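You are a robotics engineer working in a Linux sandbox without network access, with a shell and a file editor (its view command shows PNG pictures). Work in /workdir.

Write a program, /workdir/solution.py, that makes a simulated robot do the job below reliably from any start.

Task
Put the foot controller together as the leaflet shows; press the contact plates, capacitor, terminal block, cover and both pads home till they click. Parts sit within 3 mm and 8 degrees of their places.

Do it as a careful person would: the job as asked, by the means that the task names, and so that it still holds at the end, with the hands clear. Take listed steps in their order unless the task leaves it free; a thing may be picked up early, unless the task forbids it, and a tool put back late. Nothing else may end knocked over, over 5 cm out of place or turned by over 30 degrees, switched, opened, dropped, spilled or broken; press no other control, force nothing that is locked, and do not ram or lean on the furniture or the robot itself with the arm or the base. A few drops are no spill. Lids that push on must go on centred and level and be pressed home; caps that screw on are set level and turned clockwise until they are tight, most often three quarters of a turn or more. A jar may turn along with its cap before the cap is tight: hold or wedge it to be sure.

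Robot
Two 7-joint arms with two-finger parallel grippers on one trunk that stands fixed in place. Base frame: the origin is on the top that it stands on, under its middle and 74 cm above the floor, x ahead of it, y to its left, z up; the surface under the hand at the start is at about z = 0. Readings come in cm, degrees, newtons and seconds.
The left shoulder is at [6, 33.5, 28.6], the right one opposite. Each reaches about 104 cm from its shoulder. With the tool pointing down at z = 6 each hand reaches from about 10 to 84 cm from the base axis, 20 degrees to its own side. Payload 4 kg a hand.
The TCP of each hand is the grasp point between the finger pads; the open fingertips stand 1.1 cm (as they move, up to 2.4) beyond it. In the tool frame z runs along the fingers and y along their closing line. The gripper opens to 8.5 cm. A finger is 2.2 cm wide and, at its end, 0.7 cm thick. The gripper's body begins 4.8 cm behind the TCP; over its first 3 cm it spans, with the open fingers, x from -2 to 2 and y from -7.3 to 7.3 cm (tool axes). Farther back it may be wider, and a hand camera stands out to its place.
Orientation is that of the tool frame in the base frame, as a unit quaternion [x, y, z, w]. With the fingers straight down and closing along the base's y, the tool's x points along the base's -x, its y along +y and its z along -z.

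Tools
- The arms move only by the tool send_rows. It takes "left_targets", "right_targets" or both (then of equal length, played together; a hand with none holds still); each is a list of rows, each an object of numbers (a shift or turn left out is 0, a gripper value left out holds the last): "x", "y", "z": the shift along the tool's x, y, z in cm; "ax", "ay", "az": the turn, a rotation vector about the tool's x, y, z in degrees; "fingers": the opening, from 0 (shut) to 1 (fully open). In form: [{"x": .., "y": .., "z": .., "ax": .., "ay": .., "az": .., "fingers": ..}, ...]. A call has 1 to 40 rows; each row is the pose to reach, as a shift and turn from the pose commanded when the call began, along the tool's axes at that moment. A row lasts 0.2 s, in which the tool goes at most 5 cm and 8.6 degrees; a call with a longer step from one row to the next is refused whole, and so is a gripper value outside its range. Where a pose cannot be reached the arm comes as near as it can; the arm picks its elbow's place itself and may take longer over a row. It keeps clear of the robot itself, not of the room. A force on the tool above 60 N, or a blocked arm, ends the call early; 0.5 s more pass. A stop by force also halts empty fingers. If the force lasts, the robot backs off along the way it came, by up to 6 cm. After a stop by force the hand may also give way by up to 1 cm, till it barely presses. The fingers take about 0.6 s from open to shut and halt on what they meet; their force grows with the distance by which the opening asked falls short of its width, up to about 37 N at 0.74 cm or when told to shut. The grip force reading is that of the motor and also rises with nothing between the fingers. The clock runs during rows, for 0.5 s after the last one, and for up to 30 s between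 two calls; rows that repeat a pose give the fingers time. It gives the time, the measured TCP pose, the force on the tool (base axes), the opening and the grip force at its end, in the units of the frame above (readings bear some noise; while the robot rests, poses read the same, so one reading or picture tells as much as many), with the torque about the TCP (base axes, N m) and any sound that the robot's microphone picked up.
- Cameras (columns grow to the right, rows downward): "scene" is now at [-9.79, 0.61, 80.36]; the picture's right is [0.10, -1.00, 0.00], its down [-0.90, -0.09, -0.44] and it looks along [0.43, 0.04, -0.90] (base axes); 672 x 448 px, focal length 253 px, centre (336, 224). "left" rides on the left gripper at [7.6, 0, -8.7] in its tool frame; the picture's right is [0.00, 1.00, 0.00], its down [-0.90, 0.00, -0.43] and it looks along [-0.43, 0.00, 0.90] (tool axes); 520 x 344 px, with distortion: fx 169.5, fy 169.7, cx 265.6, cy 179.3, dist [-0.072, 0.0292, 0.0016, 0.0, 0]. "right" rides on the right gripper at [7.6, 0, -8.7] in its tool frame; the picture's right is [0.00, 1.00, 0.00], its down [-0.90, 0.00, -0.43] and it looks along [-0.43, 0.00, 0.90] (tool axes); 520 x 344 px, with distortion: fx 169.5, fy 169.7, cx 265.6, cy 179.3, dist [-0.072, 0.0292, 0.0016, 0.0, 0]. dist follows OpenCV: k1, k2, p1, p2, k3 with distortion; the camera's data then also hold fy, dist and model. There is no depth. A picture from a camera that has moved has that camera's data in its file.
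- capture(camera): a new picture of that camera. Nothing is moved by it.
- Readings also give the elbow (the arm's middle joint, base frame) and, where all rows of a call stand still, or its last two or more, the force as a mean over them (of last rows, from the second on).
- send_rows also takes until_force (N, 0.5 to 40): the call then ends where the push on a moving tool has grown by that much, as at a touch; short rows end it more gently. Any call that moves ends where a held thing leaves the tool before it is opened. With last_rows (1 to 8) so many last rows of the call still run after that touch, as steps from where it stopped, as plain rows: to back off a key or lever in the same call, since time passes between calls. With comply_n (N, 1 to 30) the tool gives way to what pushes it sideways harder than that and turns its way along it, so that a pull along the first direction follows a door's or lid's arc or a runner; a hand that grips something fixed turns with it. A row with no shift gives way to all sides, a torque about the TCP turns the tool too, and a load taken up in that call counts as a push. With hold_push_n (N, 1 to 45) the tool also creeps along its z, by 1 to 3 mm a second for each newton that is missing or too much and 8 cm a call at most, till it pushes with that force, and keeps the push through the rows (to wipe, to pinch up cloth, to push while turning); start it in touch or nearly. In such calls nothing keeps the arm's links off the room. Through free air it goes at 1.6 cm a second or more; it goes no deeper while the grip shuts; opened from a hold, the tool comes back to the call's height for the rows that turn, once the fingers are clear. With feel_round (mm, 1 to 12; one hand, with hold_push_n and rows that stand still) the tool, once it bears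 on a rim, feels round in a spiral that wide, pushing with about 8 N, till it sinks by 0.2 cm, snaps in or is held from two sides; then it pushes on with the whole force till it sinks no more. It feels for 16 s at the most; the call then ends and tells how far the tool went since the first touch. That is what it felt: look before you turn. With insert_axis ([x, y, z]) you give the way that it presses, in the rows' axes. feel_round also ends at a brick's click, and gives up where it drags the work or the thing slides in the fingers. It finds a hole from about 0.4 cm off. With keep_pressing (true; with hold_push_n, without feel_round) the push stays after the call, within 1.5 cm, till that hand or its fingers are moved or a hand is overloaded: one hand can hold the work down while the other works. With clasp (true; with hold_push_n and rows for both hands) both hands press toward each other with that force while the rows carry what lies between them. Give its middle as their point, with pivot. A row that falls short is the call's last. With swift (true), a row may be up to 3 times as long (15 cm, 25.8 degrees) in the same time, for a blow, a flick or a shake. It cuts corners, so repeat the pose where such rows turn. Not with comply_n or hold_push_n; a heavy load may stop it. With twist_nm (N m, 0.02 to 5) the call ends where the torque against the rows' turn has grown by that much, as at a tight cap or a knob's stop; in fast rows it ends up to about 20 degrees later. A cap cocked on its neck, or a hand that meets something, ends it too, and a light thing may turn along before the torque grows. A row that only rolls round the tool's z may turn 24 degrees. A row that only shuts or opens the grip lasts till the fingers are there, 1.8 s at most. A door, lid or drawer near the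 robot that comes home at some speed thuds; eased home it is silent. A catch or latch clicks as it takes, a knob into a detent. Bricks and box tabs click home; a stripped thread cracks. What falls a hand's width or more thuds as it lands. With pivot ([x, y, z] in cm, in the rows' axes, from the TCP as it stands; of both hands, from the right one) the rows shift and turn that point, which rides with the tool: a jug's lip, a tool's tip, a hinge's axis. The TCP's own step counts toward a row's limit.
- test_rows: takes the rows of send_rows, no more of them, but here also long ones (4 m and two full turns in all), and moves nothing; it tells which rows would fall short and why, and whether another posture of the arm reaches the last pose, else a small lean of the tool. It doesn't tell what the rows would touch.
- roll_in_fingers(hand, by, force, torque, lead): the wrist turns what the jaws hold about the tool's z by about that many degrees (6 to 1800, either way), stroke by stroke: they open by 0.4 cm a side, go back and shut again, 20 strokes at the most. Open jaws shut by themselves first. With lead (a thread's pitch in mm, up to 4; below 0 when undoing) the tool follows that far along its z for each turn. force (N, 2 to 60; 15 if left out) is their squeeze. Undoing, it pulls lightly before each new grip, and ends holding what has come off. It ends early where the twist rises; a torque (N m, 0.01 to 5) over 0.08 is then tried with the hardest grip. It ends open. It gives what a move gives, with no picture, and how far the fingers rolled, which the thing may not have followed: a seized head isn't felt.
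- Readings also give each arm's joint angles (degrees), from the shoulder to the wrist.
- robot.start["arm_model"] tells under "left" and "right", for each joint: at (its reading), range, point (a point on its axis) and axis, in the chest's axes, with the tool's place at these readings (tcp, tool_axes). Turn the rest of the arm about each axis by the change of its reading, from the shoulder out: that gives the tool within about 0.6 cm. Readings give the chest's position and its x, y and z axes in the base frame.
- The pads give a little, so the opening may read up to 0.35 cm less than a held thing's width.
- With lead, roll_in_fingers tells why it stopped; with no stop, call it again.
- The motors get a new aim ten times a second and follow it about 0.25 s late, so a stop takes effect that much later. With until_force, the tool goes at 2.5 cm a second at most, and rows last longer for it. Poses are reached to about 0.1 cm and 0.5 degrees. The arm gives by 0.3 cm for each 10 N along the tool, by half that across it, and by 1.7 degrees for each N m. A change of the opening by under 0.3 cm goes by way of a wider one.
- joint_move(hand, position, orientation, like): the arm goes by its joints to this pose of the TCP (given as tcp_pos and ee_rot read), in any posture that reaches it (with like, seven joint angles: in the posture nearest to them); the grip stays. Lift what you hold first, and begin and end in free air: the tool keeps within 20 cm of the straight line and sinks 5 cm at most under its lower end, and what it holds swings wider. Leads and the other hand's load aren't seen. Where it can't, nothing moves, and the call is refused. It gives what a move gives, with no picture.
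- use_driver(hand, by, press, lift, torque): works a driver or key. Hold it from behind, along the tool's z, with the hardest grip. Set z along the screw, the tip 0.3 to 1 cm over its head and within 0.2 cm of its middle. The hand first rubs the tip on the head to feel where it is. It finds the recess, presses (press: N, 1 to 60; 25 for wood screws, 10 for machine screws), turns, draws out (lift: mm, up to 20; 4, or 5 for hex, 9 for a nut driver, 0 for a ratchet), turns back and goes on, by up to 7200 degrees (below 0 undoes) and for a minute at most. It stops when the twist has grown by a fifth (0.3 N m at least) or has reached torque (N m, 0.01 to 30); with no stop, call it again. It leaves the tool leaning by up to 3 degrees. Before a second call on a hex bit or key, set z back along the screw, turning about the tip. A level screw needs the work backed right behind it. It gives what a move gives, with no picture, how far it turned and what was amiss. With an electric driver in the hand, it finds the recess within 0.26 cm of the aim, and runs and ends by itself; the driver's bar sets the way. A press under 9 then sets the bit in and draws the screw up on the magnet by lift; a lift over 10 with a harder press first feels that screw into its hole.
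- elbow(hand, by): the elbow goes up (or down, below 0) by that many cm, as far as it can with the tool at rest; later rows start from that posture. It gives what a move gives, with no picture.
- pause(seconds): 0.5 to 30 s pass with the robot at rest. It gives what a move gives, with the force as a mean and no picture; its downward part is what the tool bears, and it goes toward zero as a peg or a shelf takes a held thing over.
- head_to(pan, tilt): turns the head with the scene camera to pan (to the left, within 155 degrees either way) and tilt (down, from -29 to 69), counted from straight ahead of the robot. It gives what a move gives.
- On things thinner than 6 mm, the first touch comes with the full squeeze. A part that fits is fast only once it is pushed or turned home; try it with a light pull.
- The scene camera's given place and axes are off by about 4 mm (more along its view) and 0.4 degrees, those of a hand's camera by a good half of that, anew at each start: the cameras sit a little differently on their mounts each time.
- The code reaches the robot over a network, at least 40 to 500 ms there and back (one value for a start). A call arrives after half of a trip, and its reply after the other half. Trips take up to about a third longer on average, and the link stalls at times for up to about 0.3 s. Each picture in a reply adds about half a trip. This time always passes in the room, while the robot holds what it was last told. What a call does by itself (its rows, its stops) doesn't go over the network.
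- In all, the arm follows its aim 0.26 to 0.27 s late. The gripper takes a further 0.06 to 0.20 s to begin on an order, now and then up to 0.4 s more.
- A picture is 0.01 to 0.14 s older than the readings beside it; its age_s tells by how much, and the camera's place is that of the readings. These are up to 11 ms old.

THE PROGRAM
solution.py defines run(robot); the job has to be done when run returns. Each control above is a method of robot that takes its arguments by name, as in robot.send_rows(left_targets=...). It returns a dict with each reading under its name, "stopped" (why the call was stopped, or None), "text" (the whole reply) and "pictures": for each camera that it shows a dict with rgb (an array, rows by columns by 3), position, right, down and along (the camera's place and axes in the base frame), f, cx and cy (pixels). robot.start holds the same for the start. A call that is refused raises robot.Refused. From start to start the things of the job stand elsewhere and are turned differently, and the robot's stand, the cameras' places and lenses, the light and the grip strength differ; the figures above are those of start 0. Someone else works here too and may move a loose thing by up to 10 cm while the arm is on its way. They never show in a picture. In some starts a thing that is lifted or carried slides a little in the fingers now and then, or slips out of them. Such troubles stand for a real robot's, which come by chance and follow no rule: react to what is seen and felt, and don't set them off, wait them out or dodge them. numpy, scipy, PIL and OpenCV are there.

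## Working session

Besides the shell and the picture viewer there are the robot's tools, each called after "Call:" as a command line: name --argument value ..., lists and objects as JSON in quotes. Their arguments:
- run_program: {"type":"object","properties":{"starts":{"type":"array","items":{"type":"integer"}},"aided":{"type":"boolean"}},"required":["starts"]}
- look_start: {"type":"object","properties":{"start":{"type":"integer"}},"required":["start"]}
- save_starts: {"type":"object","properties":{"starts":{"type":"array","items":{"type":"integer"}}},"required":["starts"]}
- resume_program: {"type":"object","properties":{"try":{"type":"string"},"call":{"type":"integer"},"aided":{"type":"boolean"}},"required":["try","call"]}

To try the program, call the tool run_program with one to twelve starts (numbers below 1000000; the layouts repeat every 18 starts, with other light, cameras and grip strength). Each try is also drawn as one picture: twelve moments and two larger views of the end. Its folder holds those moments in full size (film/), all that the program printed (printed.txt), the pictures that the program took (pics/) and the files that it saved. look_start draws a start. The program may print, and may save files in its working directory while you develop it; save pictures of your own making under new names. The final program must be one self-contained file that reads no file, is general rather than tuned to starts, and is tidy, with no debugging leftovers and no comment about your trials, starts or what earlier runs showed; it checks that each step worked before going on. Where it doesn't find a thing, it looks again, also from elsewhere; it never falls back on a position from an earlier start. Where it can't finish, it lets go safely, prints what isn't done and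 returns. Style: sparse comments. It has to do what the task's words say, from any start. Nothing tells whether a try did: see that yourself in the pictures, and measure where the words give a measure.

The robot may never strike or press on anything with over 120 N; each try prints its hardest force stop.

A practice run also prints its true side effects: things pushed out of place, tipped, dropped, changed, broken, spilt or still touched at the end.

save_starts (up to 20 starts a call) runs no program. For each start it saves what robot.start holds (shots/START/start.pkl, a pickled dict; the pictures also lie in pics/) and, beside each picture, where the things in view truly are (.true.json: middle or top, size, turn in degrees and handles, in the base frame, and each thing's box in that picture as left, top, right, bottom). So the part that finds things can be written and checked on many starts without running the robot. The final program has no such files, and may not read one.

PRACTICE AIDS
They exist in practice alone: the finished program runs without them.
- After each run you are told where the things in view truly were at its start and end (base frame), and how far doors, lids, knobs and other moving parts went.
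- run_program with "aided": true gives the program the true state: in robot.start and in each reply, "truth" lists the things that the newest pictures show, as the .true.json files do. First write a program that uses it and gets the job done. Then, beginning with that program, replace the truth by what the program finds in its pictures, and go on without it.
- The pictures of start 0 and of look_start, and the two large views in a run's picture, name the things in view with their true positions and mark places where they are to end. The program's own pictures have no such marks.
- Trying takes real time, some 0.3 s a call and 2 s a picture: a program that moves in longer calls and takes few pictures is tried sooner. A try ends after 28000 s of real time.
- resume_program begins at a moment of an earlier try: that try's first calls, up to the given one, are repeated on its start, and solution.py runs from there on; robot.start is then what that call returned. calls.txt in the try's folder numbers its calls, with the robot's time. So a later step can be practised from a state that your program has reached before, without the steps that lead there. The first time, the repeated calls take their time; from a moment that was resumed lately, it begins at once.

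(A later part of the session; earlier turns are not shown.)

```bash
cd /workdir && sed -n 520,1010p solution.py
```

```text
        core = distance < np.sqrt(np.prod(np.ptp(shape.corners[:, :2], axis=0)) / np.pi)
        ring = (distance > 1.3 * shape.radius) & (distance <= span * cell)
        response = cv2.filter2D(plan, -1, core / core.sum() - ring / ring.sum())
        response[norm(grid[..., :2] - centre[:2]) > radius] = 0
        places = []
        while len(places) < count and response.max() > 0.15:
            places.append(grid[np.unravel_index(response.argmax(), response.shape)])
            response[norm(grid - places[-1]) < 1.2 * shape.radius] = 0
        return places


def align(shape, views, placed, spread, reaches, others=(), rough=False):
    """Fits the parameters of placed(parameters, view), a pose, so that the shape's edges meet the pictures'.
    A rough fit heeds only the outline against the mat."""
    spread = np.array(spread, float)
    values, probes = np.zeros(len(spread)), np.diag(spread * 0.01)
    for reach in reaches:
        slopes, errors = [np.zeros((0, len(spread)))], [np.zeros(0)]
        for view in views:
            points, pixels, normals, _ = view.edges(shape, placed(values, view), others)
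            if len(points):
                image = cv2.blur(np.dstack([view.mat * np.float32(50)] * 3), (3, 3)) if rough else view.rgb
                offsets, found = view.edge_offsets(image, pixels, normals, reach)
                if rough:
                    found &= lookup(grown(~view.silhouette(shape.solids, placed(values, view)), 2), pixels)
                moved = view.project(np.array([apply(placed(values + probe, view), points) for probe in probes]))
                slopes.append(100 * np.sum((moved - pixels) * normals, 2).T[found])
                errors.append(offsets[found])
        slopes, errors, step = np.vstack(slopes), np.concatenate(errors), np.zeros(len(spread))
        for scale in np.geomspace(reach / 2, 0.4, 6):
            weighted = slopes.T / (1 + ((errors - slopes @ step) / scale) ** 2)
            step = np.linalg.solve(weighted @ slopes + np.eye(len(spread)), weighted @ errors - values / spread)
        values = values + step * spread
    return values


ON_BENCH = (0.5, 0.5, 1e-6, 1e-6, 1e-6, 10)
ANYHOW = (0.5, 0.5, 0.5, 8, 8, 8)
SLIDING = (1e-6, 1e-6, 0.4, 1e-6, 1e-6, 1e-6)


def refine(kind, pose, views, spread=ON_BENCH, axes=np.eye(4), reaches=(4, 3, 2, 1.5, 1.5), others=()):
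    """The pose fitted to the pictures; spread tells how freely it shifts along and turns about the axes."""
    pivot = axes.copy()
    pivot[:3, 3] = kind.middle(pose)
    local = inv(pivot) @ pose

    def placed(values, _=None):
        return pivot @ shift(*values[:3]) @ turn(*values[3:]) @ local

    return placed(align(kind.shape, views, placed, spread, reaches, others))


def support(kind, pose, view, others=()):
    """How well the picture's edges and colours bear out as much of the thing as is in sight, up to 1."""
    _, pixels, normals, outline = view.edges(kind.shape, pose, others)
    inside = view.silhouette(kind.shape.solids, pose) & ~view.blind
    if len(pixels) < 8 or not inside.any():
        return 0.0
    (nx, ny), weights = normals.T, np.where(outline, 1, 0.5) * view.sees(pixels)
    agreement = np.sum(sample(view.grain, pixels) * np.c_[nx * nx - ny * ny, 2 * nx * ny], 1)
    return float(agreement @ weights / max(weights.sum(), 8) + view.coloured(*kind.colours)[inside].mean()) / 2


def seek(view, kind, centre, radius, rests=None, others=(), count=8):
    """Scores and poses of what looks like the thing within radius of centre, the best first."""
    evidence, found = view.evidence(kind, others), []

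    def best_turn(pose, angles, reach):
        pivot = shift(*kind.middle(pose))
        return max((view.match(kind, pivot @ turn(z=angle) @ inv(pivot) @ pose, evidence, reach) for angle in angles),
                   key=first)[1]

    for place in view.blobs(kind, evidence, centre, radius, count):
        reach = int(0.6 * kind.shape.radius * view.focal[0] / norm(place - view.pose[:3, 3])) + 4
        for rest in rests or kind.stands:
            middle = kind.middle(rest)
            sweep = (kind.period or 1) if rest[2, 2] > 0.9 else 360
            pose = shift(*view.point_at(view.project(place), middle[2]) - middle) @ rest
            pose = best_turn(pose, range(0, sweep, 10), reach)
            pose = best_turn(pose, [end + fine for end in range(0, sweep, 180) for fine in range(-6, 7, 2)], reach)
            found.append(view.match(kind, refine(kind, pose, [view]), evidence))
    return sorted(found, key=first, reverse=True)


def attitudes(kind):
    """Turns that cover the ways the thing may have come to lie."""
    for lean in range(0, 91 if kind.flips else 181, 15) if kind.tumbles else range(0, 41, 10):
        for heading in np.linspace(0, 360, int(18 * np.sin(np.radians(lean))) + 1, endpoint=False):
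            for spin in range(0, kind.period or 1, 20):
                yield turn(z=heading) @ turn(x=lean) @ turn(z=spin - heading)


def rated(views, kind, pose, evidence, solid):
    """The pose refined and let down if it floats, and its score, which is less if it is sunk in something."""
    body, falls = np.vstack([kind.shape.points, (kind.shape.points + kind.shape.middle) / 2]), np.arange(0, 7, 0.1)

    def sunk(points):
        return np.minimum(gaps(points, 0, solid), points[..., 2]) < -0.15

    pose = refine(kind, pose, views, ANYHOW, others=solid)
    struck = sunk(apply(pose, body) - falls[:, None, None] * UP)
    fall = falls[(struck & ~struck[0]).any(1).argmax()] - 0.2
    if fall > 0.35:
        pose = refine(kind, shift(z=-fall) @ pose, views, others=solid)
    seen = np.mean([view.response(kind, pose, layers, 0, solid) for view, layers in zip(views, evidence)])
    return seen - sunk(apply(pose, body)).mean(), pose


def seek_anyhow(views, kind, place, evidence, solid):
    """The best score and pose of the thing near a place, lying any way up, in pictures from several sides."""
    grid = place + np.moveaxis(np.mgrid[-2.4:2.5:0.2, -2.4:2.5:0.2, -1.8:1.9:0.2], 0, -1)
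    slides = [view.project(grid) - view.project(place) + 40 for view in views]
    buried = np.minimum(gaps(grid, 0, solid), grid[..., 2]) < min(kind.shape.size.min() / 2, 0.7) - 0.3

    def best_place(attitude):
        centred = attitude @ shift(*-kind.shape.middle)
        scores = sum(sample(cv2.dilate(view.response(kind, shift(*place) @ centred, layers, 40), None), pixels)
                     for view, layers, pixels in zip(views, evidence, slides)) - buried
        return scores.max(), attitude, shift(*grid[np.unravel_index(scores.argmax(), scores.shape)]) @ centred

    found = []
    for best in sorted(map(best_place, attitudes(kind)), key=first)[-4:]:
        for angle in (8, 8, 4, 4, 2):
            best = max([best, *[best_place(turn(*angle * axis) @ best[1]) for axis in (*np.eye(3), *-np.eye(3))]], key=first)
        found.append(rated(views, kind, best[2], evidence, solid))
    return max(found, key=first)


def likely_places(views, kind, centre, evidence, count=2):
    """Points near centre at which all the pictures show the thing's colour."""
    grid = np.moveaxis(np.mgrid[-10:10:0.4, -10:10:0.4, 0.6:6.5:0.4], 0, -1) + [*centre[:2], 0]
    votes = np.min([sample(cv2.GaussianBlur(layers[..., 0].clip(0), (0, 0), 4 * kind.shape.radius), view.project(grid))
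                    for view, layers in zip(views, evidence)], 0)
    for _ in range(count):
        if votes.max() > 0.1:
            place = grid[np.unravel_index(votes.argmax(), votes.shape)]
            votes[norm(grid - place) < kind.shape.radius + 2] = 0
            yield place


def likeliest_twin(kind, pose, before):
    """Of the poses that look alike, one that is level where it can be and has toppled least since before."""
    if kind is ROD:
        return kind.rolled(pose, bearing([pose[2, 2], -pose[2, 1]]))
    away = turn(z=bearing(kind.middle(pose) - kind.middle(before)))[:3, 0]
    if kind.flips and pose[:3, 2] @ (before[:3, 2] + 0.3 * away) < 0:
        pose = kind.rolled(pose)
    return pose if kind.period else pose @ turn(z=bearing([pose[2, 1], -pose[2, 0]]))


def settled(kind, pose, views, solid):
    """The pose, made exact if the thing rests on the bench."""
    for rest in kind.stands + kind.rests:
        up, middle = pose[:3, :3] @ rest[2, :3], kind.middle(pose)
        if up[2] > 0.97 and abs(middle[2] - kind.middle(rest)[2]) < 0.25:
            level = shift(*middle[:2], kind.middle(rest)[2]) @ turn(*swing(up, UP)) @ shift(*-middle) @ pose
            return refine(kind, level, views, others=solid)
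    return pose


def make_out(views, kind, guess, alike, solid):
    """The best score and pose of a thing that may lie any way up, on anything, near the guess."""
    evidence, centre = [view.evidence(kind, alike) for view in views], kind.middle(guess)
    resting = [pose for view in views for _, pose in seek(view, kind, centre, 13, kind.stands + kind.tumbles, alike, 3)[:1]]
    score, pose = max((rated(views, kind, pose, evidence, solid) for pose in [guess, *resting]), key=first)
    for place in [*likely_places(views, kind, centre, evidence), np.r_[centre[:2], 3]]:
        if score < 0.85:
            score, pose = max((score, pose), seek_anyhow(views, kind, place, evidence, solid), key=first)
    return score, settled(kind, likeliest_twin(kind, pose, guess), views, solid)


def find_leaflet(views, base):
    """The leaflet's pose, from the long straight edge beside the base where the mat gives way to paper."""
    x, y = np.meshgrid(np.arange(-25, 25.1, 0.25), np.arange(-2, 2.1, 0.25))
    stencil = np.where((np.abs(x) < 21) & (y > 0), 1.0, -1.0) * (y != 0) / x.size
    grid = np.dstack(np.meshgrid(np.arange(-45, 45, 0.25), np.arange(8, 45, 0.25), 0))
    found = []
    for side, skew in itertools.product((0, 180), range(-15, 16)):
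        frame = base @ turn(z=side + skew)
        seen = sum(sample(np.dstack([view.coloured(*LEAFLET.colours), view.mat, ~view.blind]).astype(np.float32),
                          view.project(apply(frame, grid))) for view in views)
        plan = (seen[..., 0] - seen[..., 1]) / np.maximum(seen[..., 2], 1)
        _, score, _, (column, row) = cv2.minMaxLoc(cv2.matchTemplate(plan, stencil.astype(np.float32), cv2.TM_CCORR))
        found.append((score, frame @ shift(*grid[row, column] + [25, 2 + 9.7, 0])))
    score, pose = max(found, key=first)
    return pose if score > 0.35 else None


def orient_base(view, rough):
    """The base's pose in a hand camera's picture, its ends told apart by the yellow and blue sockets."""
    for score, pose in seek(view, BASE, rough[:3, 3], 6, count=1):
        for end in BASE.twins(pose):
            marks = [lookup(grown(view.coloured(colour), 3), view.project(apply(end, [[POST, y, 0.7]])))
                     for colour, y in (('yellow', SOCKET), ('blue', -SOCKET))]
            if score > 0.5 and np.any(marks):
                return refine(BASE, end, [view])
    raise Trouble('the base is not where it seemed to be')


# ---------------------------------------------------------------- the robot

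WIDE = 8.5
TRAVEL_HEIGHT = 4.6
UPPER_ARM, FOREARM = 42.1, 31.4


def reach_limits(height):
    """How near to and far from its shoulder a wrist at that height may be, with the upper arm leaning forward."""
    return max(25.5, 12 + 1.1 * height), 72.4


def forearm(wrist):
    """The forearm's direction with the elbow up."""
    cosine = (norm(wrist) ** 2 + FOREARM ** 2 - UPPER_ARM ** 2) / (2 * FOREARM * norm(wrist))
    dip = np.arccos(np.clip(cosine, -1, 1)) - np.arcsin(wrist[2] / norm(wrist))
    return apply(turn(z=bearing(wrist)), [np.cos(dip), 0, -np.sin(dip)])


def pose_at(coordinates):
    return shift(*coordinates[:3]) @ turn(*coordinates[3:5]) @ turn(z=coordinates[5]) @ DOWN


class Link:
    """Calls the robot, keeps its latest readings and counts the catches heard to take and not to give way."""

    def __init__(self, robot):
        self.robot, self.readings = robot, dict(robot.start)
        self.catches, self.gave_way = 0, False

    def call(self, control, **arguments):
        try:
            reply = getattr(self.robot, control)(**arguments)
        except self.robot.Refused as refusal:
            raise Trouble(f'{control} was refused: {refusal}') from None
        self.readings.update(reply)
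        heard = str(reply.get('heard'))
        self.catches += heard.count('snap') - heard.count('pop')
        self.gave_way |= 'pop' in heard
        return reply


class Arm:
    def __init__(self, link, hand):
        self.link, self.hand = link, hand
        model = link.readings['arm_model'][hand]
        self.shoulder = np.add(link.readings['chest position'], [*model['point'][0][:2], model['point'][1][2]])
        self.sense = model['axis'][0][2]
        self.mount, self.calibrated, self.held_up = MOUNT, False, False
        self.aim = self.pose

    def reading(self, name):
        return self.link.readings[f'{self.hand}_{name}']

    @property
    def pose(self):
        pose = shift(*self.reading('tcp_pos'))
        pose[:3, :3] = Rotation.from_quat(self.reading('ee_rot')).as_matrix()
        return pose

    @property
    def opening(self):
        return self.reading('opening')

    def view(self):
        self.link.call('pause', seconds=0.5)
        return View(self.link.call('capture', camera=self.hand)['pictures'][self.hand], self)

    def wrist(self, pose):
        return pose[:3, 3] - 31 * pose[:3, 2] - self.shoulder

    def coordinates(self, pose):
        """Position, lean and heading; the heading is unwrapped so that the wrist can roll between any two."""
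        lean = swing([0, 0, -1], pose[:3, 2])
        outward = bearing(self.wrist(pose))
        return np.r_[pose[:3, 3], lean[:2], outward + (bearing(-(turn(*-lean) @ pose)[:3, 0]) - outward) % 360]

    def strain(self, pose):
        """0 for the easiest pose, 1 at the limit of the reach, the shoulder's swing or the wrist's bend or roll."""
        wrist = self.wrist(pose)
        near, far = reach_limits(wrist[2])
        return max(1 - min(norm(wrist) - near, far - norm(wrist)) / 23.5, (abs(bearing(wrist)) - 60) / 52,
                   (angle_between(forearm(wrist), pose[:3, 2]) - 84) / 26,
                   abs(self.coordinates(pose)[5] - bearing(wrist) - 180) / 165)

    def path(self, keys):
        """Poses a row apart through the given coordinates, each drawn within reach."""
        poses = [pose_at(keys[0])]
        for a, b in zip(keys, keys[1:]):
            count = int(np.ceil(max(norm((b - a)[:3]) / 3, (norm((b - a)[3:5]) + abs(b - a)[5]) / 8)))
            for pose in map(pose_at, np.linspace(a, b, count + 1)[1:]):
                x, y, z = wrist = self.wrist(pose)
                scale = np.sqrt(max(np.clip(norm(wrist), *reach_limits(z)) ** 2 - z * z, 0)) / np.hypot(x, y) - 1
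                pose = shift(x * scale, y * scale) @ pose
                shares = np.linspace(0, 1, int(gap(poses[-1], pose)[0] / 3.5) + 2)[1:]
                poses += [blend(poses[-1], pose, share) for share in shares]
        return poses[1:]

    def rows(self, poses):
        rows, turned = [], np.zeros(3)
        for pose in poses:
            step = inv(self.aim) @ pose
            short = rotvec(step)
            ways = short * (1 + np.array([[0], [-360], [360]]) / max(norm(short), 1e-6))
            turned = ways[norm(ways - turned).argmin()]
            rows.append(dict(zip(('x', 'y', 'z', 'ax', 'ay', 'az'), map(float, np.r_[step[:3, 3], turned]))))
        return rows

    def can_follow(self, poses):
        poses = poses[::-1][::int(np.ceil(len(poses) / 40))][::-1]
        try:
            return 'short' not in self.link.call('test_rows', **{f'{self.hand}_targets': self.rows(poses)})['text']
        except Trouble:
            return False

    def send(self, poses, opening=None, **options):
        """Plays the poses; tells whether that went without a stop."""
        rows = self.rows(poses)
        if opening is not None:
            rows = [dict(row, fingers=min(opening / WIDE, 1.0)) for row in rows]
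        stopped = self.link.call('send_rows', **{f'{self.hand}_targets': rows}, **options)['stopped']
        self.aim = self.pose if stopped else poses[-1]
        if 'left the tool' in str(stopped):
            raise Trouble('it slipped out')
        return not stopped

    def follow(self, poses, opening=None):
        """Moves through free air and makes sure that the tool got there."""
        for stretch in np.array_split(poses, len(poses) // 18 + 1):
            free = self.send(stretch, opening)
            if gap(self.aim, self.pose)[0] > 0.45:
                self.link.call('pause', seconds=0.5)
            distance, angle = gap(self.aim, self.pose)
            self.aim = self.pose
            self.held_up = not free or distance > 1.2 or angle > 3
            if self.held_up:
                raise Trouble(f'the {self.hand} arm was held up')
            self.raise_elbow()

    def raise_elbow(self):
        """Keeps the elbow, which wanders sideways as the tool moves, from sinking toward the bench."""
        if abs(self.reading('joint angles')[2]) > 35:
            with suppress(Trouble):
                self.link.call('elbow', hand=self.hand, by=40)
            self.aim = self.pose

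    def probe(self, start, goal, force, stride=0.25):
        """Moves by way of start to the goal till the push has grown by force; tells whether it met something."""
        shares = np.linspace(0, 1, min(int(gap(start, goal)[0] / stride) + 2, 40))
        return not self.send([blend(start, goal, share) for share in shares], until_force=force)

    def fingers(self, opening):
        self.send([self.aim], opening)

    def unwind(self):
        """Rolls the wrist away from the end of its range, where the tool's heading doesn't tell which end it is."""
        roll = self.reading('joint angles')[6]
        if abs(roll) > 120:
            self.follow([self.aim @ turn(z=self.sense * np.sign(roll) * angle) for angle in range(8, 49, 8)])

    def tangled(self):
        joints = self.reading('joint angles')
        return self.held_up or abs(joints[0]) > 165 or joints[1] < -5 or abs(joints[2]) > 100 or joints[5] < 0

    def untangle(self, pose):
        """Rises as far toward the pose's height as it can, then goes there by its joints, in an easy posture."""
        rise = max((pose - self.aim)[2, 3], 0)
        self.send([shift(z=z) @ self.aim for z in np.linspace(0, rise, int(rise / 3) + 2)])
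        with suppress(Trouble):
            self.link.call('joint_move', hand=self.hand, position=pose[:3, 3].tolist(),
                           orientation=Rotation.from_matrix(pose[:3, :3]).as_quat().tolist(),
                           like=[self.sense * bearing(self.wrist(pose)), 20, 0, 90, 0, 70, 0])
        self.aim = self.pose
        self.held_up = gap(pose, self.pose)[0] > 2
        if self.held_up:
            raise Trouble(f'the {self.hand} arm is stuck')


# ---------------------------------------------------------------- the room

def lowest(pose, spheres):
    return (apply(pose, spheres[:, :3])[:, 2] - spheres[:, 3]).min()


def clearance(poses, spheres, things):
    return gaps(np.array([apply(pose, spheres[:, :3]) for pose in poses]), spheres[:, 3], things).min()


class Room:
    """What the hands have to keep clear of: the robot itself, the known things, and whatever else hides the mat."""

    def __init__(self, arms, parts):
        self.parts, self.base, self.leaflet = parts, None, None
        posts = [disc(11, 0, 14), disc(7, 0, 80, -5), *[disc(12, 0, 70, *arm.shoulder[:2]) for arm in arms]]
        self.robot = [(Shape([post], spacing=5), np.eye(4)) for post in posts]
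        self.cells = self.solid = self.on_mat = self.bare = self.clutter = None

    def things(self, without=None):
        fixed = [(kind.shape, pose) for kind, pose in ((BASE, self.base), (LEAFLET, self.leaflet)) if pose is not None]
        return fixed + [(part.kind.shape, part.pose) for part in self.parts if part.pose is not None and part is not without]

    def surroundings(self, part):
        """The things that might be taken for the part, and those that it cannot be inside."""
        others = [other for other in self.parts if other is not part and other.pose is not None]
        alike = [other for other in others if other.kind.colours[0] == part.kind.colours[0]]
        solid = [(BASE.shape, self.base), *[(other.kind.shape, other.pose) for other in others if other.seated]]
        return [(other.kind.shape, other.pose) for other in alike], solid

    def chart(self, views):
        """Maps the unknown things that stand on the mat, and takes its surroundings to be strewn with low ones."""
        self.cells = np.moveaxis(np.mgrid[-60:61, -60:61, 0:8], 0, -1) + self.base[:3, 3]
        solid = self.solid = np.all([self.blocked(view) for view in views], 0)
        known = gaps(self.cells[:, :, 0] + 0.3 * UP, 0, self.things() + self.robot) < 1.5
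        self.bare = ndimage.distance_transform_edt(known | ~solid[..., 0])
        patches = ndimage.label(grown(~solid[..., 0], 2))[0] * ~solid[..., 0]
        self.on_mat = filled_hull(np.argwhere(patches.T == np.bincount(patches[patches > 0]).argmax()), known.shape)
        solid[known | grown(~self.on_mat, 3)] = solid[grown(~self.on_mat, 9), 1:] = False
        self.carve(views[-1])

    def blocked(self, view):
        """The cells through which the picture does not show the mat."""
        margin = cv2.distanceTransform(cv2.medianBlur(view.mat.astype(np.uint8), 3), cv2.DIST_L2, 3)
        return sample(margin, view.project(self.cells)) * norm(self.cells - view.pose[:3, 3]) < 0.65 * view.focal[0]

    def carve(self, view):
        """Clears from the map what the picture shows to be empty; what reaches the map's top is taken to be taller."""
        solid = self.solid
        solid &= self.blocked(view)
        solid &= grown(solid[..., 0], 2)[..., None]
        for level in range(1, solid.shape[2]):
            solid[..., level] &= grown(solid[..., level - 1], 1)
        solid = np.dstack([solid, *[solid[..., -1]] * 7, np.zeros_like(solid)])
        solid[~grown(self.on_mat, 4), :4] = True
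        self.clutter = ndimage.distance_transform_edt(~solid)

    def crowding(self, poses, spheres):
        """How far the spheres reach into a margin around unknown things. Tall things topple, and count more."""
        if self.clutter is None:
            return 0.0
        centres = np.vstack([apply(pose, spheres[:, :3]) for pose in poses]) - self.cells[0, 0, 0]
        depth = 1.5 + np.tile(spheres[:, 3], len(poses)) - ndimage.map_coordinates(self.clutter, centres.T, order=1, cval=9)
        return depth.max(initial=0, where=centres[:, 2] < 4) + 3 * depth.max(initial=0, where=centres[:, 2] >= 4)

    def route(self, arm, start, goal, spheres, without=None):
        """Poses that lead up from start, across, and down to goal, turning where there is room."""
        ends = [arm.coordinates(pose) for pose in (start, goal)]
        level = max(pose[2, 3] + max(TRAVEL_HEIGHT - lowest(pose, spheres), 0) for pose in (start, goal))
        things, options = self.things(without) + self.robot, []
        wanted = min(clearance([start, goal], spheres, things), 1.2) - 0.1
        if gap(start, goal)[0] < 8 and abs(ends[0][5] - ends[1][5]) < 30:
            poses = arm.path(ends) or [goal]
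            if clearance(poses, spheres, things) > wanted:
                return poses
        crowding = self.crowding([start, goal], spheres)
        for extra, pull, (early, late) in itertools.product((0, 2.5, 11), (0, 0.5, 1), ((0.5, 0.5), (0, 1), (0, 0), (1, 1))):
            a, b = (np.r_[end[:2], level + extra, end[3:]] for end in ends)
            via = (a + b)[:3] / 2
            via[:2] += pull * (self.base[:2, 3] - via[:2])
            turning = [np.r_[via, a[3:] + share * (b - a)[3:]] for share in (early, late)]
            easing = [ends[1] + share * (b - ends[1]) for share in (0.5, 0.15, 0)]
            poses = arm.path([ends[0], a, *turning, b, *easing]) or [goal]
            fault = (3 * max(wanted - clearance(poses, spheres, things), 0)
                     + max(self.crowding(poses, spheres) - crowding, 0)
                     + 5 * (max(map(arm.strain, poses)) > max(1.02, arm.strain(start))))
            if fault == 0:
                return poses
            options.append((fault + 0.01 * len(options), poses))
        return min(options, key=first)[1]

    def free_spots(self, part, count=4):
        """Bare places on the mat, near the base, with room around them for the part and the fingers."""
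        floor, space = self.cells[:, :, 0], self.bare
        for shape, pose in self.things(part) + self.robot:
            space = np.minimum(space, shape.distance(apply(inv(pose), floor + 0.3 * UP)))
        merit = 5 * np.minimum(space - part.kind.shape.radius, 3.5) - norm(floor - self.base[:3, 3])
        merit[space < 0.6 * part.kind.shape.radius + 1] = -np.inf
        for _ in range(count):
            if np.isfinite(merit.max()):
                spot = floor[np.unravel_index(merit.argmax(), merit.shape)]
                merit[norm(floor - spot) < 8] = -np.inf
                yield spot


# ---------------------------------------------------------------- planning

# A fitting grip takes the part to its seat; any other only brings it nearer or turns it more upright.
Grip = namedtuple('Grip', 'cost tool pinch opening fitting')
Plan = namedtuple('Plan', 'cost arm grip goal')
FINGER_ROOM = 1.2
HOVER = 3.5
DETOUR = 8.0
```

```bash
cd /workdir && sed -n 1010,1300p solution.py
```

```text
DETOUR = 8.0


def approach(tool, distance):
    """Where the tool starts down from so that the fingers pass on both sides of a part."""
    way = UP - tool[2, 1] * tool[:3, 1]
    return shift(*distance * way / norm(way)) @ tool


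def tool_across(closing, tilt):
    tool = tool_at(0, 0, 0, bearing(closing) - 90, tilt)
    return turn(*swing(tool[:3, 1], closing)) @ tool


def loaded(kind, held, opening):
    points = apply(held, kind.shape.points[::4])
    return np.vstack([hand_spheres(opening), np.c_[points, np.zeros(len(points))]])


def lean_cost(tool):
    lean = angle_between(-UP, tool[:3, 2])
    return 0.5 * (lean / 10) ** 1.5 if lean < 70 else np.inf


def pose_cost(room, arm, tool, spheres, part=None, least=0.08):
    """How awkward it is to come down to a pose; infinite if that can't be done."""
    poses = [approach(tool, distance) for distance in (0, 1.5, HOVER)]
    strain = max(arm.strain(poses[0]), arm.strain(poses[-1]))
    if strain > 1:
        return np.inf
    space = min(clearance(poses, spheres, room.things(part)), clearance(poses, spheres, room.robot) / 3)
    if space < least:
        return np.inf
    return 2 * strain ** 4 + lean_cost(tool) + 3 * max(0.8 - space, 0) + 2 * room.crowding(poses, spheres)


def fitting_grips(part):
    kind, pose = part.kind, part.pose
    pinches = [pinch for pinch in kind.pinches if pinch.fitting]
    for pinch, tilt in itertools.product(pinches, range(-56, 57, 8)):
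        tips = inv(pose) @ tool_across(pose[:3, :3] @ pinch.closing, tilt)
        tips[:3, 3] = *(kind.hold + 1.7 * tips[:3, 2])[:2], kind.tip + 1.1 * abs(tips[2, 0])
        tool, opening = pose @ tips @ shift(z=-tip_reach(pinch.width)), pinch.width + FINGER_ROOM
        if angle_between(-UP, tips[:3, 2]) < 25 and abs(tool[2, 1]) < 0.45 and lowest(tool, hand_spheres(opening)) > 0.05:
            yield Grip(0.3 * any(other.width > pinch.width for other in pinches), tool, pinch, opening, True)


def landings(kind, held):
    """Costs and ways to rest a held part on the bench, the best first."""
    tools = [(rest @ inv(held), rest) for rest in kind.rests]
    return sorted(((lean_cost(tool) + 20 * (1 - rest[2, 2]), rest) for tool, rest in tools
                   if abs(tool[2, 1]) < 0.2 and np.isfinite(lean_cost(tool))), key=first)


def moving_grips(room, part):
    """For each pinch and tilt, the grip that has the best bite on the part and room for the fingers."""
    kind, pose, things = part.kind, part.pose, room.things(part)
    lattice = np.mgrid[-1.5:1.6:0.3, 0:1, -1.4:1.5:0.2].reshape(3, -1).T
    cube = np.mgrid[-1:1.1:0.5, -1:1.1:0.5, -1:1.1:0.5].reshape(3, -1).T
    for pinch, tilt in itertools.product(kind.pinches, range(-64, 65, 8)):
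        tips = shift(*apply(pose, kind.hold)) @ tool_across(pose[:3, :3] @ pinch.closing, tilt)
        held = inv(tips) @ pose
        rests = landings(kind, held) if abs(tips[2, 1]) < 0.75 and np.isfinite(lean_cost(tips)) else []
        if not rests:
            continue
        patch = apply(held, kind.hold + cube * pinch.extent) - lattice[:, None]
        bite = np.minimum(1.1 - np.abs(patch[..., 0]), -patch[..., 2]).max(1)
        offsets, bite = lattice[bite > pinch.bite] - [0, 0, tip_reach(pinch.width)], bite[bite > pinch.bite]

        def space(frame, extra, obstacles):
            spheres = hand_spheres(pinch.width + extra)
            centres = apply(frame, offsets[:, None] + spheres[:, :3])
            return np.minimum(gaps(centres, spheres[:, 3], obstacles), centres[..., 2] - spheres[:, 3]).min(1)

        costs = (8 * np.maximum(0.9 - bite, 0) + 25 * (bite < 0.45) + 0.5 * np.abs(offsets[:, 0])
                 + 10 * np.maximum(0.1 - space(rests[0][1] @ inv(held), 0, []), 0))
        costs[space(tips, 0.3, [(kind.shape, pose)]) < 0.05] = np.inf
        for extra, penalty in ((FINGER_ROOM, 0), (FINGER_ROOM / 2, 2)):
            free = np.minimum(space(tips, extra, things), space(approach(tips, 1.5), extra, things))
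            total = np.where(free > 0.09, costs + 4 * np.maximum(0.3 - free, 0), np.inf)
            if np.isfinite(total.min()):
                tool = tips @ shift(*offsets[total.argmin()])
                yield Grip(DETOUR + penalty + total.min(), tool, pinch, pinch.width + extra, False)


def seats(room, arm, part, held, width):
    """Costs and poses at which the held part can go onto its seat, the best first."""
    spheres = hand_spheres(width + 0.8)
    return ranked((pose_cost(room, arm, shift(z=0.7) @ pose @ inv(held), spheres, part), pose)
                  for pose in part.kind.twins(room.base @ part.place))


def lay_bys(room, arm, part, held, width, spots):
    """Costs and poses at which the held part can be set down on the mat, the best first."""
    spheres = loaded(part.kind, held, width + FINGER_ROOM)
    poses = [flat(*spot[:2], yaw) @ shift(*-part.kind.middle(rest)[:2]) @ rest
             for _, rest in landings(part.kind, held)[:1] for spot in spots for yaw in range(0, 360, 30)]
    return ranked((pose_cost(room, arm, shift(z=0.7) @ pose @ inv(held), spheres, part) + 20 * (1 - pose[2, 2]), pose)
                  for pose in poses)


def plans(room, arms, part, grips):
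    """Ways to take the part and set it down, the easiest first. Each arm comes with a cost for using it."""
    found, spots = [], list(room.free_spots(part))
    for cost, arm, grip in ranked((grip.cost + bias + pose_cost(room, arm, grip.tool, hand_spheres(grip.opening), part),
                                   arm, grip) for grip in grips for arm, bias in arms):
        if len(found) >= 16 and cost > min(found, key=first).cost - 1:
            break
        load = room, arm, part, inv(grip.tool) @ part.pose, grip.pinch.width
        found += [Plan(cost + more, arm, grip, goal) for more, goal in
                  (seats(*load) if grip.fitting else lay_bys(*load, spots))[:1]]
    return ranked(found)


def all_plans(room, arms, part):
    direct = plans(room, arms, part, fitting_grips(part))
    yield from (plan for plan in direct if plan.cost < DETOUR)
    yield from ranked([plan for plan in direct if plan.cost >= DETOUR] + plans(room, arms, part, moving_grips(room, part)))


def lookouts(room, arms, point, aim, heading):
    """Arms and poses from which the point is seen at aim in the tool's frame, the easiest first."""
    found, spheres = [], hand_spheres(WIDE)
    for (arm, bias), yaw, tilt in itertools.product(arms, range(0, 360, 15), range(-45, 46, 15)):
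        pose = tool_at(*point, yaw, tilt) @ shift(*np.negative(aim))
        if lowest(pose, spheres) > 3:
            while room.crowding([pose], spheres):
                pose, bias = shift(z=2) @ pose, bias + 1
            wanted = arm.coordinates(arm.aim)[5] if heading is None else heading
            cost = pose_cost(room, arm, pose, spheres, least=0.6) + bias + abs(arm.coordinates(pose)[5] - wanted) / 40
            found.append((cost, arm, pose))
    return ranked(found)


def squared(kind, pinch, held):
    """The part's pose in the tool's frame once the fingers have centred it and turned its faces to theirs."""
    hold = apply(held, kind.hold)
    squaring = turn(*swing(held[:3, :3] @ pinch.closing, [0, 1, 0]))
    return shift(hold[0], 0, hold[2]) @ squaring @ shift(*-hold) @ held


# ---------------------------------------------------------------- the job

ATTEMPTS = 12
SETBACKS = (Trouble, ValueError, cv2.error)
PARKED = (40, 0, 35)
SURVEY_AIM = (4.0, 0, 17.0)
NEAR_SWEEP, WIDE_SWEEP = ((-22, 0, 22), (-11, 11)), ((-30, -10, 10, 30), (-17, 0, 17))
KIT_EXTENT = (36, 26)
NUDGES = [(0, 0), (0, 0), (0.13, 0), (-0.13, 0), (0, 0.13), (0, -0.13), (0.26, 0), (-0.26, 0),
          *[(0.13 * a, 0.13 * b) for a, b in SIGNS]]


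class Job:
    def __init__(self, robot):
        self.link = Link(robot)
        self.arms = [Arm(self.link, hand) for hand in HANDS]
        self.parts = [Part(*step) for step in STEPS]
        self.room = Room(self.arms, self.parts)
        self.arm = None
        self.base_views, self.bench_views = [], []

    # Moving and looking

    def choices(self):
        """The arms, each with the cost of changing over to it."""
        return [(arm, 0.5 * (arm is not self.arm) + 1.0 * (not arm.calibrated)) for arm in self.arms]

    def use(self, arm):
        if arm is not self.arm:
            self.park(self.arms[1 - self.arms.index(arm)])
            self.arm = arm
        if arm.tangled():
            self.park(arm)
        if not arm.calibrated:
            arm.calibrated = True
            try:
                self.calibrate()
            except Trouble:
                arm.calibrated = False
                raise

    def park(self, arm):
        """Lifts the arm away from the work, but no farther back than the leaflets' ridge."""
        room, spheres = self.room, hand_spheres(arm.opening)
        poses = [flat(*arm.shoulder[:2], angle) @ tool_at(*PARKED, 180) for angle in range(-60, 61, 10)]
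        ridge = room.base if room.leaflet is None else room.leaflet
        side = np.sign(apply(inv(ridge), [0, 0, 0])[1])
        pose = max(poses, key=lambda p: gap(p, room.base)[0] + 10 * min(side * (inv(ridge) @ p)[1, 3] - 3, 0))
        with suppress(Trouble):
            arm.follow(room.route(arm, arm.aim, pose, spheres))
        if arm.tangled():
            arm.untangle(pose)

    def look(self, point, aim, heading=None, arms=None):
        for _, arm, pose in lookouts(self.room, arms or self.choices(), point, aim, heading)[:12]:
            self.use(arm)
            poses = self.room.route(arm, arm.aim, pose, hand_spheres(WIDE))
            if arm.can_follow(poses):
                arm.follow(poses, WIDE)
                view = arm.view()
                if self.room.clutter is not None:
                    self.room.carve(view)
                return view
        raise Trouble('no hand can look there')

    def head_view(self):
        return View(self.link.call('capture', camera='scene')['pictures']['scene'])

    def head_views(self):
        yield View(self.link.robot.start['pictures']['scene'])
        for arm in self.arms:
            start = arm.coordinates(arm.aim)
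            drawn_in = flat(*arm.shoulder[:2], bearing(arm.wrist(arm.aim))) @ shift(*PARKED)
            arm.follow(arm.path([start, np.r_[start[:2], PARKED[2], start[3:]], np.r_[drawn_in[:3, 3], start[3:]]]))
        for pan in (0, 45, -45):
            self.link.call('head_to', pan=pan, tilt=55)
            yield self.head_view()

    def find_base(self):
        for view in self.head_views():
            for score, pose in seek(view, BASE, np.array([35, 0]), 75)[:1]:
                if score > 0.55:
                    self.room.base, self.room.leaflet = pose, find_leaflet([view], pose)
                    return self.use(min(self.arms, key=lambda arm: abs(norm(pose[:2, 3] - arm.shoulder[:2]) - 48)))
        raise Trouble('the base is nowhere to be seen')

    def calibrate(self):
        """Looks at the base from four sides to tell its pose and how the hand's camera sits on its mount."""
        arm, room = self.arm, self.room
        outward, only = bearing(room.base[:3, 3] - arm.shoulder), [(arm, 0)]
        views = [self.look(room.base[:3, 3], SURVEY_AIM, outward + 45, only)]
        if not self.base_views:
            room.base = orient_base(views[0], room.base)
        for roll, x in ((45, -3), (135, 3), (225, -3), (315, 3)):
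            views.append(self.look(apply(room.base, [x, 0, 1]), (4, 0, 7), outward + roll, only))
        self.fit_mounts(views)

    def fit_mounts(self, views):
        self.base_views += views
        base, arms = self.room.base, self.arms
        seated = [(part.kind.shape, part.pose) for part in self.parts if part.seated]

        def mount(values, arm):
            own = values[3 + 6 * arms.index(arm):]
            return arm.mount @ shift(*own[:3]) @ turn(*own[3:6])

        def placed(values, view):
            return view.pose @ inv(view.holder @ mount(values, view.arm)) @ base @ flat(*values[:3])

        spread = [0.5, 0.5, 2] + [0.2, 0.2, 0.2, 0.3, 0.3, 0.3] * 2
        for rough, reaches in ((True, (14, 8, 4)), (False, (2.5, 2, 2, 1.5, 1.5))):
            fitted = align(BASE.shape, self.base_views, placed, spread, reaches, seated, rough)
            base = self.room.base = base @ flat(*fitted[:3])
            for arm in arms:
                arm.mount = mount(fitted, arm)

    def survey(self, columns, rows):
        """Takes pictures of the bench around the base."""
        views = self.bench_views = []
        for i, x in enumerate(columns):
            for y in rows[::(-1) ** i]:
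                try:
                    views.append(self.look(apply(self.room.base, [x, y, 0]), SURVEY_AIM,
                                           arms=[(arm, 5 * bias) for arm, bias in self.choices()]))
                except Trouble as trouble:
                    print(f'Survey: {trouble}.')

    def sightings(self, part, least=0.5):
        """Poses of what may be the part, judged by every survey picture that should show it, the best first."""
        kind, others, found = part.kind, self.room.things(part), []
        rests, views = kind.stands + kind.tumbles * part.astray, self.bench_views
        evidence = [view.evidence(kind, others) for view in views]
        for view in views:
            for _, pose in seek(view, kind, apply(view.holder, SURVEY_AIM), 21, rests, others):
                middle = kind.middle(pose)
                beyond = (np.abs(apply(inv(self.room.base), middle)[:2]) - KIT_EXTENT).max()
                scores = [other.match(kind, pose, layers, 1)[0] for other, layers in zip(views, evidence)
                          if other is view or norm(middle - other.pose[:3, 3]) < 36
                          and other.sees(other.project(apply(pose, kind.shape.corners))).all()]
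                if beyond < 8:
                    found.append(((max(scores) + np.mean(scores)) / 2 - 0.02 * max(beyond, 0), pose))
        while found and max(found, key=first)[0] > least:
            best = max(found, key=first)[1]
            found = [(score, pose) for score, pose in found if gap(pose, best)[0] > 3]
            yield best

    def take_stock(self):
        """Gives each loose part the best place that the pictures offer, the large parts first."""
        loose = sorted((part for part in self.parts if not part.seated), key=lambda part: -part.kind.shape.radius)
        for part in loose:
```

```bash
cd /workdir && sed -n 1300,1570p solution.py
```

```text
        for part in loose:
            part.pose = None
        for part in loose:
            part.pose = next(self.sightings(part), None)

    def prepare(self):
        for arm in self.arms:
            arm.unwind()
        self.find_base()
        self.survey(*NEAR_SWEEP)
        self.fit_mounts(self.bench_views)
        leaflet = find_leaflet(self.bench_views, self.room.base)
        self.room.leaflet = self.room.leaflet if leaflet is None else leaflet
        self.take_stock()
        self.room.chart(self.base_views + [self.head_view()])

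    # Finding a part

    def close_look(self, part):
        """Looks for the part where it is thought to stand, and follows it if it has been moved."""
        kind = part.kind
        for _ in range(3):
            point, arms, heading = kind.middle(part.pose), self.choices(), None
            for plan in plans(self.room, arms, part, fitting_grips(part))[:1]:
                arms = [(arm, 10 * (arm is not plan.arm)) for arm in self.arms]
                heading = plan.arm.coordinates(plan.grip.tool)[5]
            view = self.look(point, (6.5, 0, max(6, kind.shape.radius + 2)), heading, arms)
            score, pose = max(seek(view, kind, point, 13, kind.stands, self.room.things(part)), key=first, default=(0, None))
            if score < 0.5:
                break
            part.pose = pose
            if norm(kind.middle(pose) - point) < 2:
                return score, pose, [view]
        return 0.0, None, []

    def study(self, part):
        """Looks from three sides for a part that may have fallen or been knocked."""
        kind, point = part.kind, part.kind.middle(part.pose)
        arm = min(self.choices(), key=lambda pair: 12 * pair[1] + abs(norm((point - pair[0].shoulder)[:2]) - 50))[0]
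        aim, outward = (1, 0, max(8, kind.shape.radius + 5)), bearing(point - arm.shoulder)
        views = [self.look(point, aim, outward + roll, [(arm, 0)]) for roll in (60, 180, 300)]
        return *make_out(views, kind, part.pose, *self.room.surroundings(part)), views

    def locate(self, part):
        """Finds the part where it was last seen or else by ever wider surveys; gives the pictures that show it."""
        found, guesses = [(0.0, None, [])], [] if part.pose is None else [part.pose]
        sure = 0.5 if part.astray and part.kind is SPRING else 0.68
        for sweep, enough in ((None, sure), (NEAR_SWEEP, 0.5), (WIDE_SWEEP, 0.38)):
            if sweep:
                self.survey(*sweep)
                if sweep is WIDE_SWEEP:
                    part.astray = True
                    self.take_stock()
                guesses = itertools.islice(self.sightings(part, 0.4), 4)
            for part.pose in guesses:
                with suppress(Trouble):
                    score, pose, views = self.study(part) if part.astray else self.close_look(part)
                    found.append((score - 0.1 * bool(sweep), pose, views))
                    if score > sure:
                        break
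            score, part.pose, views = max(found, key=first)
            if score > enough:
                return views
        part.pose = None
        raise Trouble('it is nowhere to be seen')

    # Handling a part

    def choose(self, part):
        """The easiest plan that has not failed before and that the arm can follow from end to end."""
        room = self.room
        for plan in all_plans(room, self.choices(), part):
            arm, tool = plan.arm, plan.grip.tool
            if any(np.less(gap(tool, miss), (1, 12)).all() for miss in part.misses):
                continue
            self.use(arm)
            held, above = inv(tool) @ part.pose, approach(tool, HOVER)
            final, spheres = plan.goal @ inv(held), loaded(part.kind, held, plan.grip.pinch.width)
            if arm.can_follow(room.route(arm, arm.aim, above, hand_spheres(WIDE)) + [tool] * 3
                              + room.route(arm, above, approach(final, HOVER), spheres, part) + [final]):
                return plan
        raise Trouble('no hand can take it')

    def pick(self, part, grip, views):
        arm, kind, others = self.arm, part.kind, self.room.things(part)
        part.misses.append(grip.tool)
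        arm.follow(self.room.route(arm, arm.aim, approach(grip.tool, HOVER), hand_spheres(WIDE)), grip.opening)
        latest = arm.view()
        pose = part.pose if part.astray else refine(kind, part.pose, [*views, latest], others=others)
        if support(kind, pose, latest, others) < (0.15 if part.astray else 0.35):
            raise Trouble('it is not where it was')
        tool = (pose @ inv(part.pose) if kind.period else shift(*(pose - part.pose)[:3, 3])) @ grip.tool
        part.pose, part.astray = pose, True
        if arm.probe(approach(tool, HOVER - 0.5), tool, 6, 0.5) and gap(arm.pose, tool)[0] > 0.35:
            raise Trouble('the fingers met something')
        arm.fingers(0)
        if abs(arm.opening - grip.pinch.width) > 0.35:
            raise Trouble('the fingers missed it')
        part.held, part.width, part.misses = squared(kind, grip.pinch, inv(arm.pose) @ pose), grip.pinch.width, []

    def holds(self, part):
        return part.held is not None and abs(self.arm.opening - part.width) < 0.35

    def carry(self, part, goal, height):
        arm, hover = self.arm, shift(z=height) @ goal @ inv(part.held)
        lift = [shift(z=share * HOVER) @ arm.aim for share in (0.1, 0.4, 1)]
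        arm.follow(lift + self.room.route(arm, lift[-1], hover, loaded(part.kind, part.held, part.width), part))
        if not self.holds(part):
            raise Trouble('it slipped out')

    def check_slide(self, part):
        """Sees how far the part has slid down in the fingers."""
        view, kind = self.arm.view(), part.kind
        pose = self.arm.pose @ part.held
        fits = [refine(kind, shift(z=-depth) @ pose, [view], SLIDING) for depth in (0, 0.3, 0.6, 0.9)]
        score, seen = max(((support(kind, fit, view), fit) for fit in fits), key=first)
        slid = (pose - seen)[2, 3] - 0.1
        if score > 0.7 and slid > 0.15:
            part.held = inv(self.arm.pose) @ shift(z=-slid) @ pose

    def insert(self, part, seat):
        """Lowers the part onto its seat, trying a little to each side where it catches."""
        arm, kind, catches = self.arm, part.kind, self.link.catches
        for count, nudge in enumerate(NUDGES):
            tool = seat @ inv(part.held)
            target = shift(*apply(turn(z=arm.coordinates(tool)[5]), [*nudge, 0])) @ tool
            arm.probe(shift(z=part.entry + 0.5) @ target, shift(z=-1.0) @ target, 10 if kind.clicks else 3)
            if self.link.catches > catches:
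                return
            if not self.holds(part):
                raise Trouble('it slipped out')
            if (arm.pose - tool)[2, 3] < (0.2 if kind.clicks else part.entry / 2 - 0.04):
                return
            arm.follow([shift(z=part.entry + 0.9) @ target])
            if count == 1:
                self.check_slide(part)
        if part.maybe_inverted:
            part.held = kind.rolled(part.held)
        raise Trouble('it does not go in')

    def set_down(self, part, goal):
        self.carry(part, goal, 1.2)
        tool = goal @ inv(part.held)
        self.arm.probe(shift(z=1) @ tool, shift(z=-1) @ tool, 3)
        self.release(part, goal)

    def release(self, part, pose):
        arm = self.arm
        part.held, part.pose = None, pose
        arm.fingers(arm.opening + 0.8)
        arm.follow([approach(arm.aim, share * (HOVER + 1)) for share in (0.1, 0.4, 1)])

    def press(self, part):
        """Pushes on the top of a part with the shut fingers."""
        arm, room, spheres = self.arm, self.room, hand_spheres(0)
        top = apply(room.base @ part.place, [*part.kind.hold[:2], part.kind.shape.size[2] + tip_reach(0)])
        hover = min((shift(z=3) @ tool_at(*top, yaw) for yaw in range(0, 360, 15)),
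                    key=lambda pose: pose_cost(room, arm, pose, spheres) + gap(pose, arm.aim)[1] / 90)
        arm.follow(room.route(arm, arm.aim, hover, spheres), 0)
        arm.probe(shift(z=-0.5) @ hover, shift(z=-5) @ hover, 16)
        arm.follow([blend(arm.aim, hover, share) for share in (0.3, 1)])

    def clicking(self, part):
        """The parts up to this one that have a catch."""
        return [each for each in self.parts[:self.parts.index(part) + 1] if each.kind.clicks]

    def secure(self, part):
        """Presses on the part if its catch has not taken, and on the earlier ones too if a catch has given way."""
        link, clicking = self.link, self.clicking(part)
        for each in reversed(clicking):
            before = link.catches
            if before < len(clicking):
                self.press(each)
            if link.catches < before:
                self.press(each)
            if not link.gave_way or each.kind in (COVER, HEEL):
                break
        if link.catches < len(clicking):
            if part.maybe_inverted:
                part.pose = part.kind.rolled(part.pose)
            raise Trouble('a catch does not hold')
        link.gave_way = False

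    def inspect(self, part):
        """Makes sure from two sides that the part sits in its place."""
        kind, seat, others = part.kind, part.pose, self.room.things(part)
        views = [self.look(kind.middle(seat), aim, arms=[(self.arm, 0)]) for aim in ((1, 0, 6), (10, 0, 6))]
        pose = refine(kind, seat, views, ANYHOW, others=others)
        seen = np.mean([support(kind, pose, view, others) for view in views]) > 0.5
        if not seen or kind.offset(pose, seat) > 0.35:
            raise Trouble('it does not sit in its place')

    def fell_home(self, part):
        """Tells whether the part has dropped into its seat or into that of its twin."""
        kind, base = part.kind, self.room.base
        offset, twin, seat = min(((kind.offset(part.pose, base @ each.place), each, base @ each.place)
                                  for each in self.parts if each.kind is kind and not each.seated), key=first)
        if self.link.catches >= len(self.clicking(part)) if kind.clicks else offset < 0.25 and kind is not BLOCK:
            part.place, twin.place, part.pose = twin.place, part.place, seat
            return True
        return False

    def put_in(self, part, seat):
        self.carry(part, seat, part.entry + 0.9)
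        self.insert(part, seat)
        self.release(part, seat)
        self.secure(part)
        if not part.kind.clicks:
            self.inspect(part)

    def fit(self, part):
        views = self.locate(part)
        if not self.fell_home(part):
            plan = self.choose(part)
            self.pick(part, plan.grip, views)
            if part.kind.clicks and self.fell_home(part):
                self.release(part, part.pose)
            elif not plan.grip.fitting:
                return self.set_down(part, plan.goal)
            else:
                self.put_in(part, plan.goal)
        part.seated = True

    def let_go(self, part):
        """Frees the hand: what it still holds is set down on the mat."""
        arm, room = self.arm, self.room
        self.link.call('pause', seconds=1)
        if self.holds(part):
            with suppress(Trouble):
                for _, goal in lay_bys(room, arm, part, part.held, part.width, list(room.free_spots(part)))[:1]:
                    return self.set_down(part, goal)
        if self.holds(part):
            with suppress(Trouble):
                arm.probe(arm.aim, shift(z=-arm.aim[2, 3]) @ arm.aim, 3)
        if part.held is not None:
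            part.pose = part.kind.resting(arm.pose @ part.held)
            part.maybe_inverted = part.kind.clicks and part.kind.flips
        self.release(part, part.pose)

    def assemble(self):
        try:
            self.prepare()
        except SETBACKS as trouble:
            print(f'Looking again: {trouble}.')
            self.prepare()
        for part in self.parts:
            for _ in range(ATTEMPTS):
                try:
                    self.fit(part)
                except SETBACKS as trouble:
                    print(f'The {part.kind.name}: {trouble}.')
                    with suppress(Trouble):
                        self.let_go(part)
                if part.seated or part.pose is None:
                    break
            if not part.seated:
                raise Trouble(f'the {part.kind.name} could not be fitted')


def run(robot):
    job = Job(robot)
    try:
        job.assemble()
        print('The foot controller is assembled.')
    except SETBACKS as trouble:
        print(f'Stopped: {trouble}. Not fitted: {", ".join(part.kind.name for part in job.parts if not part.seated)}.')
    if job.arm:
        with suppress(Trouble):
            job.park(job.arm)
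```

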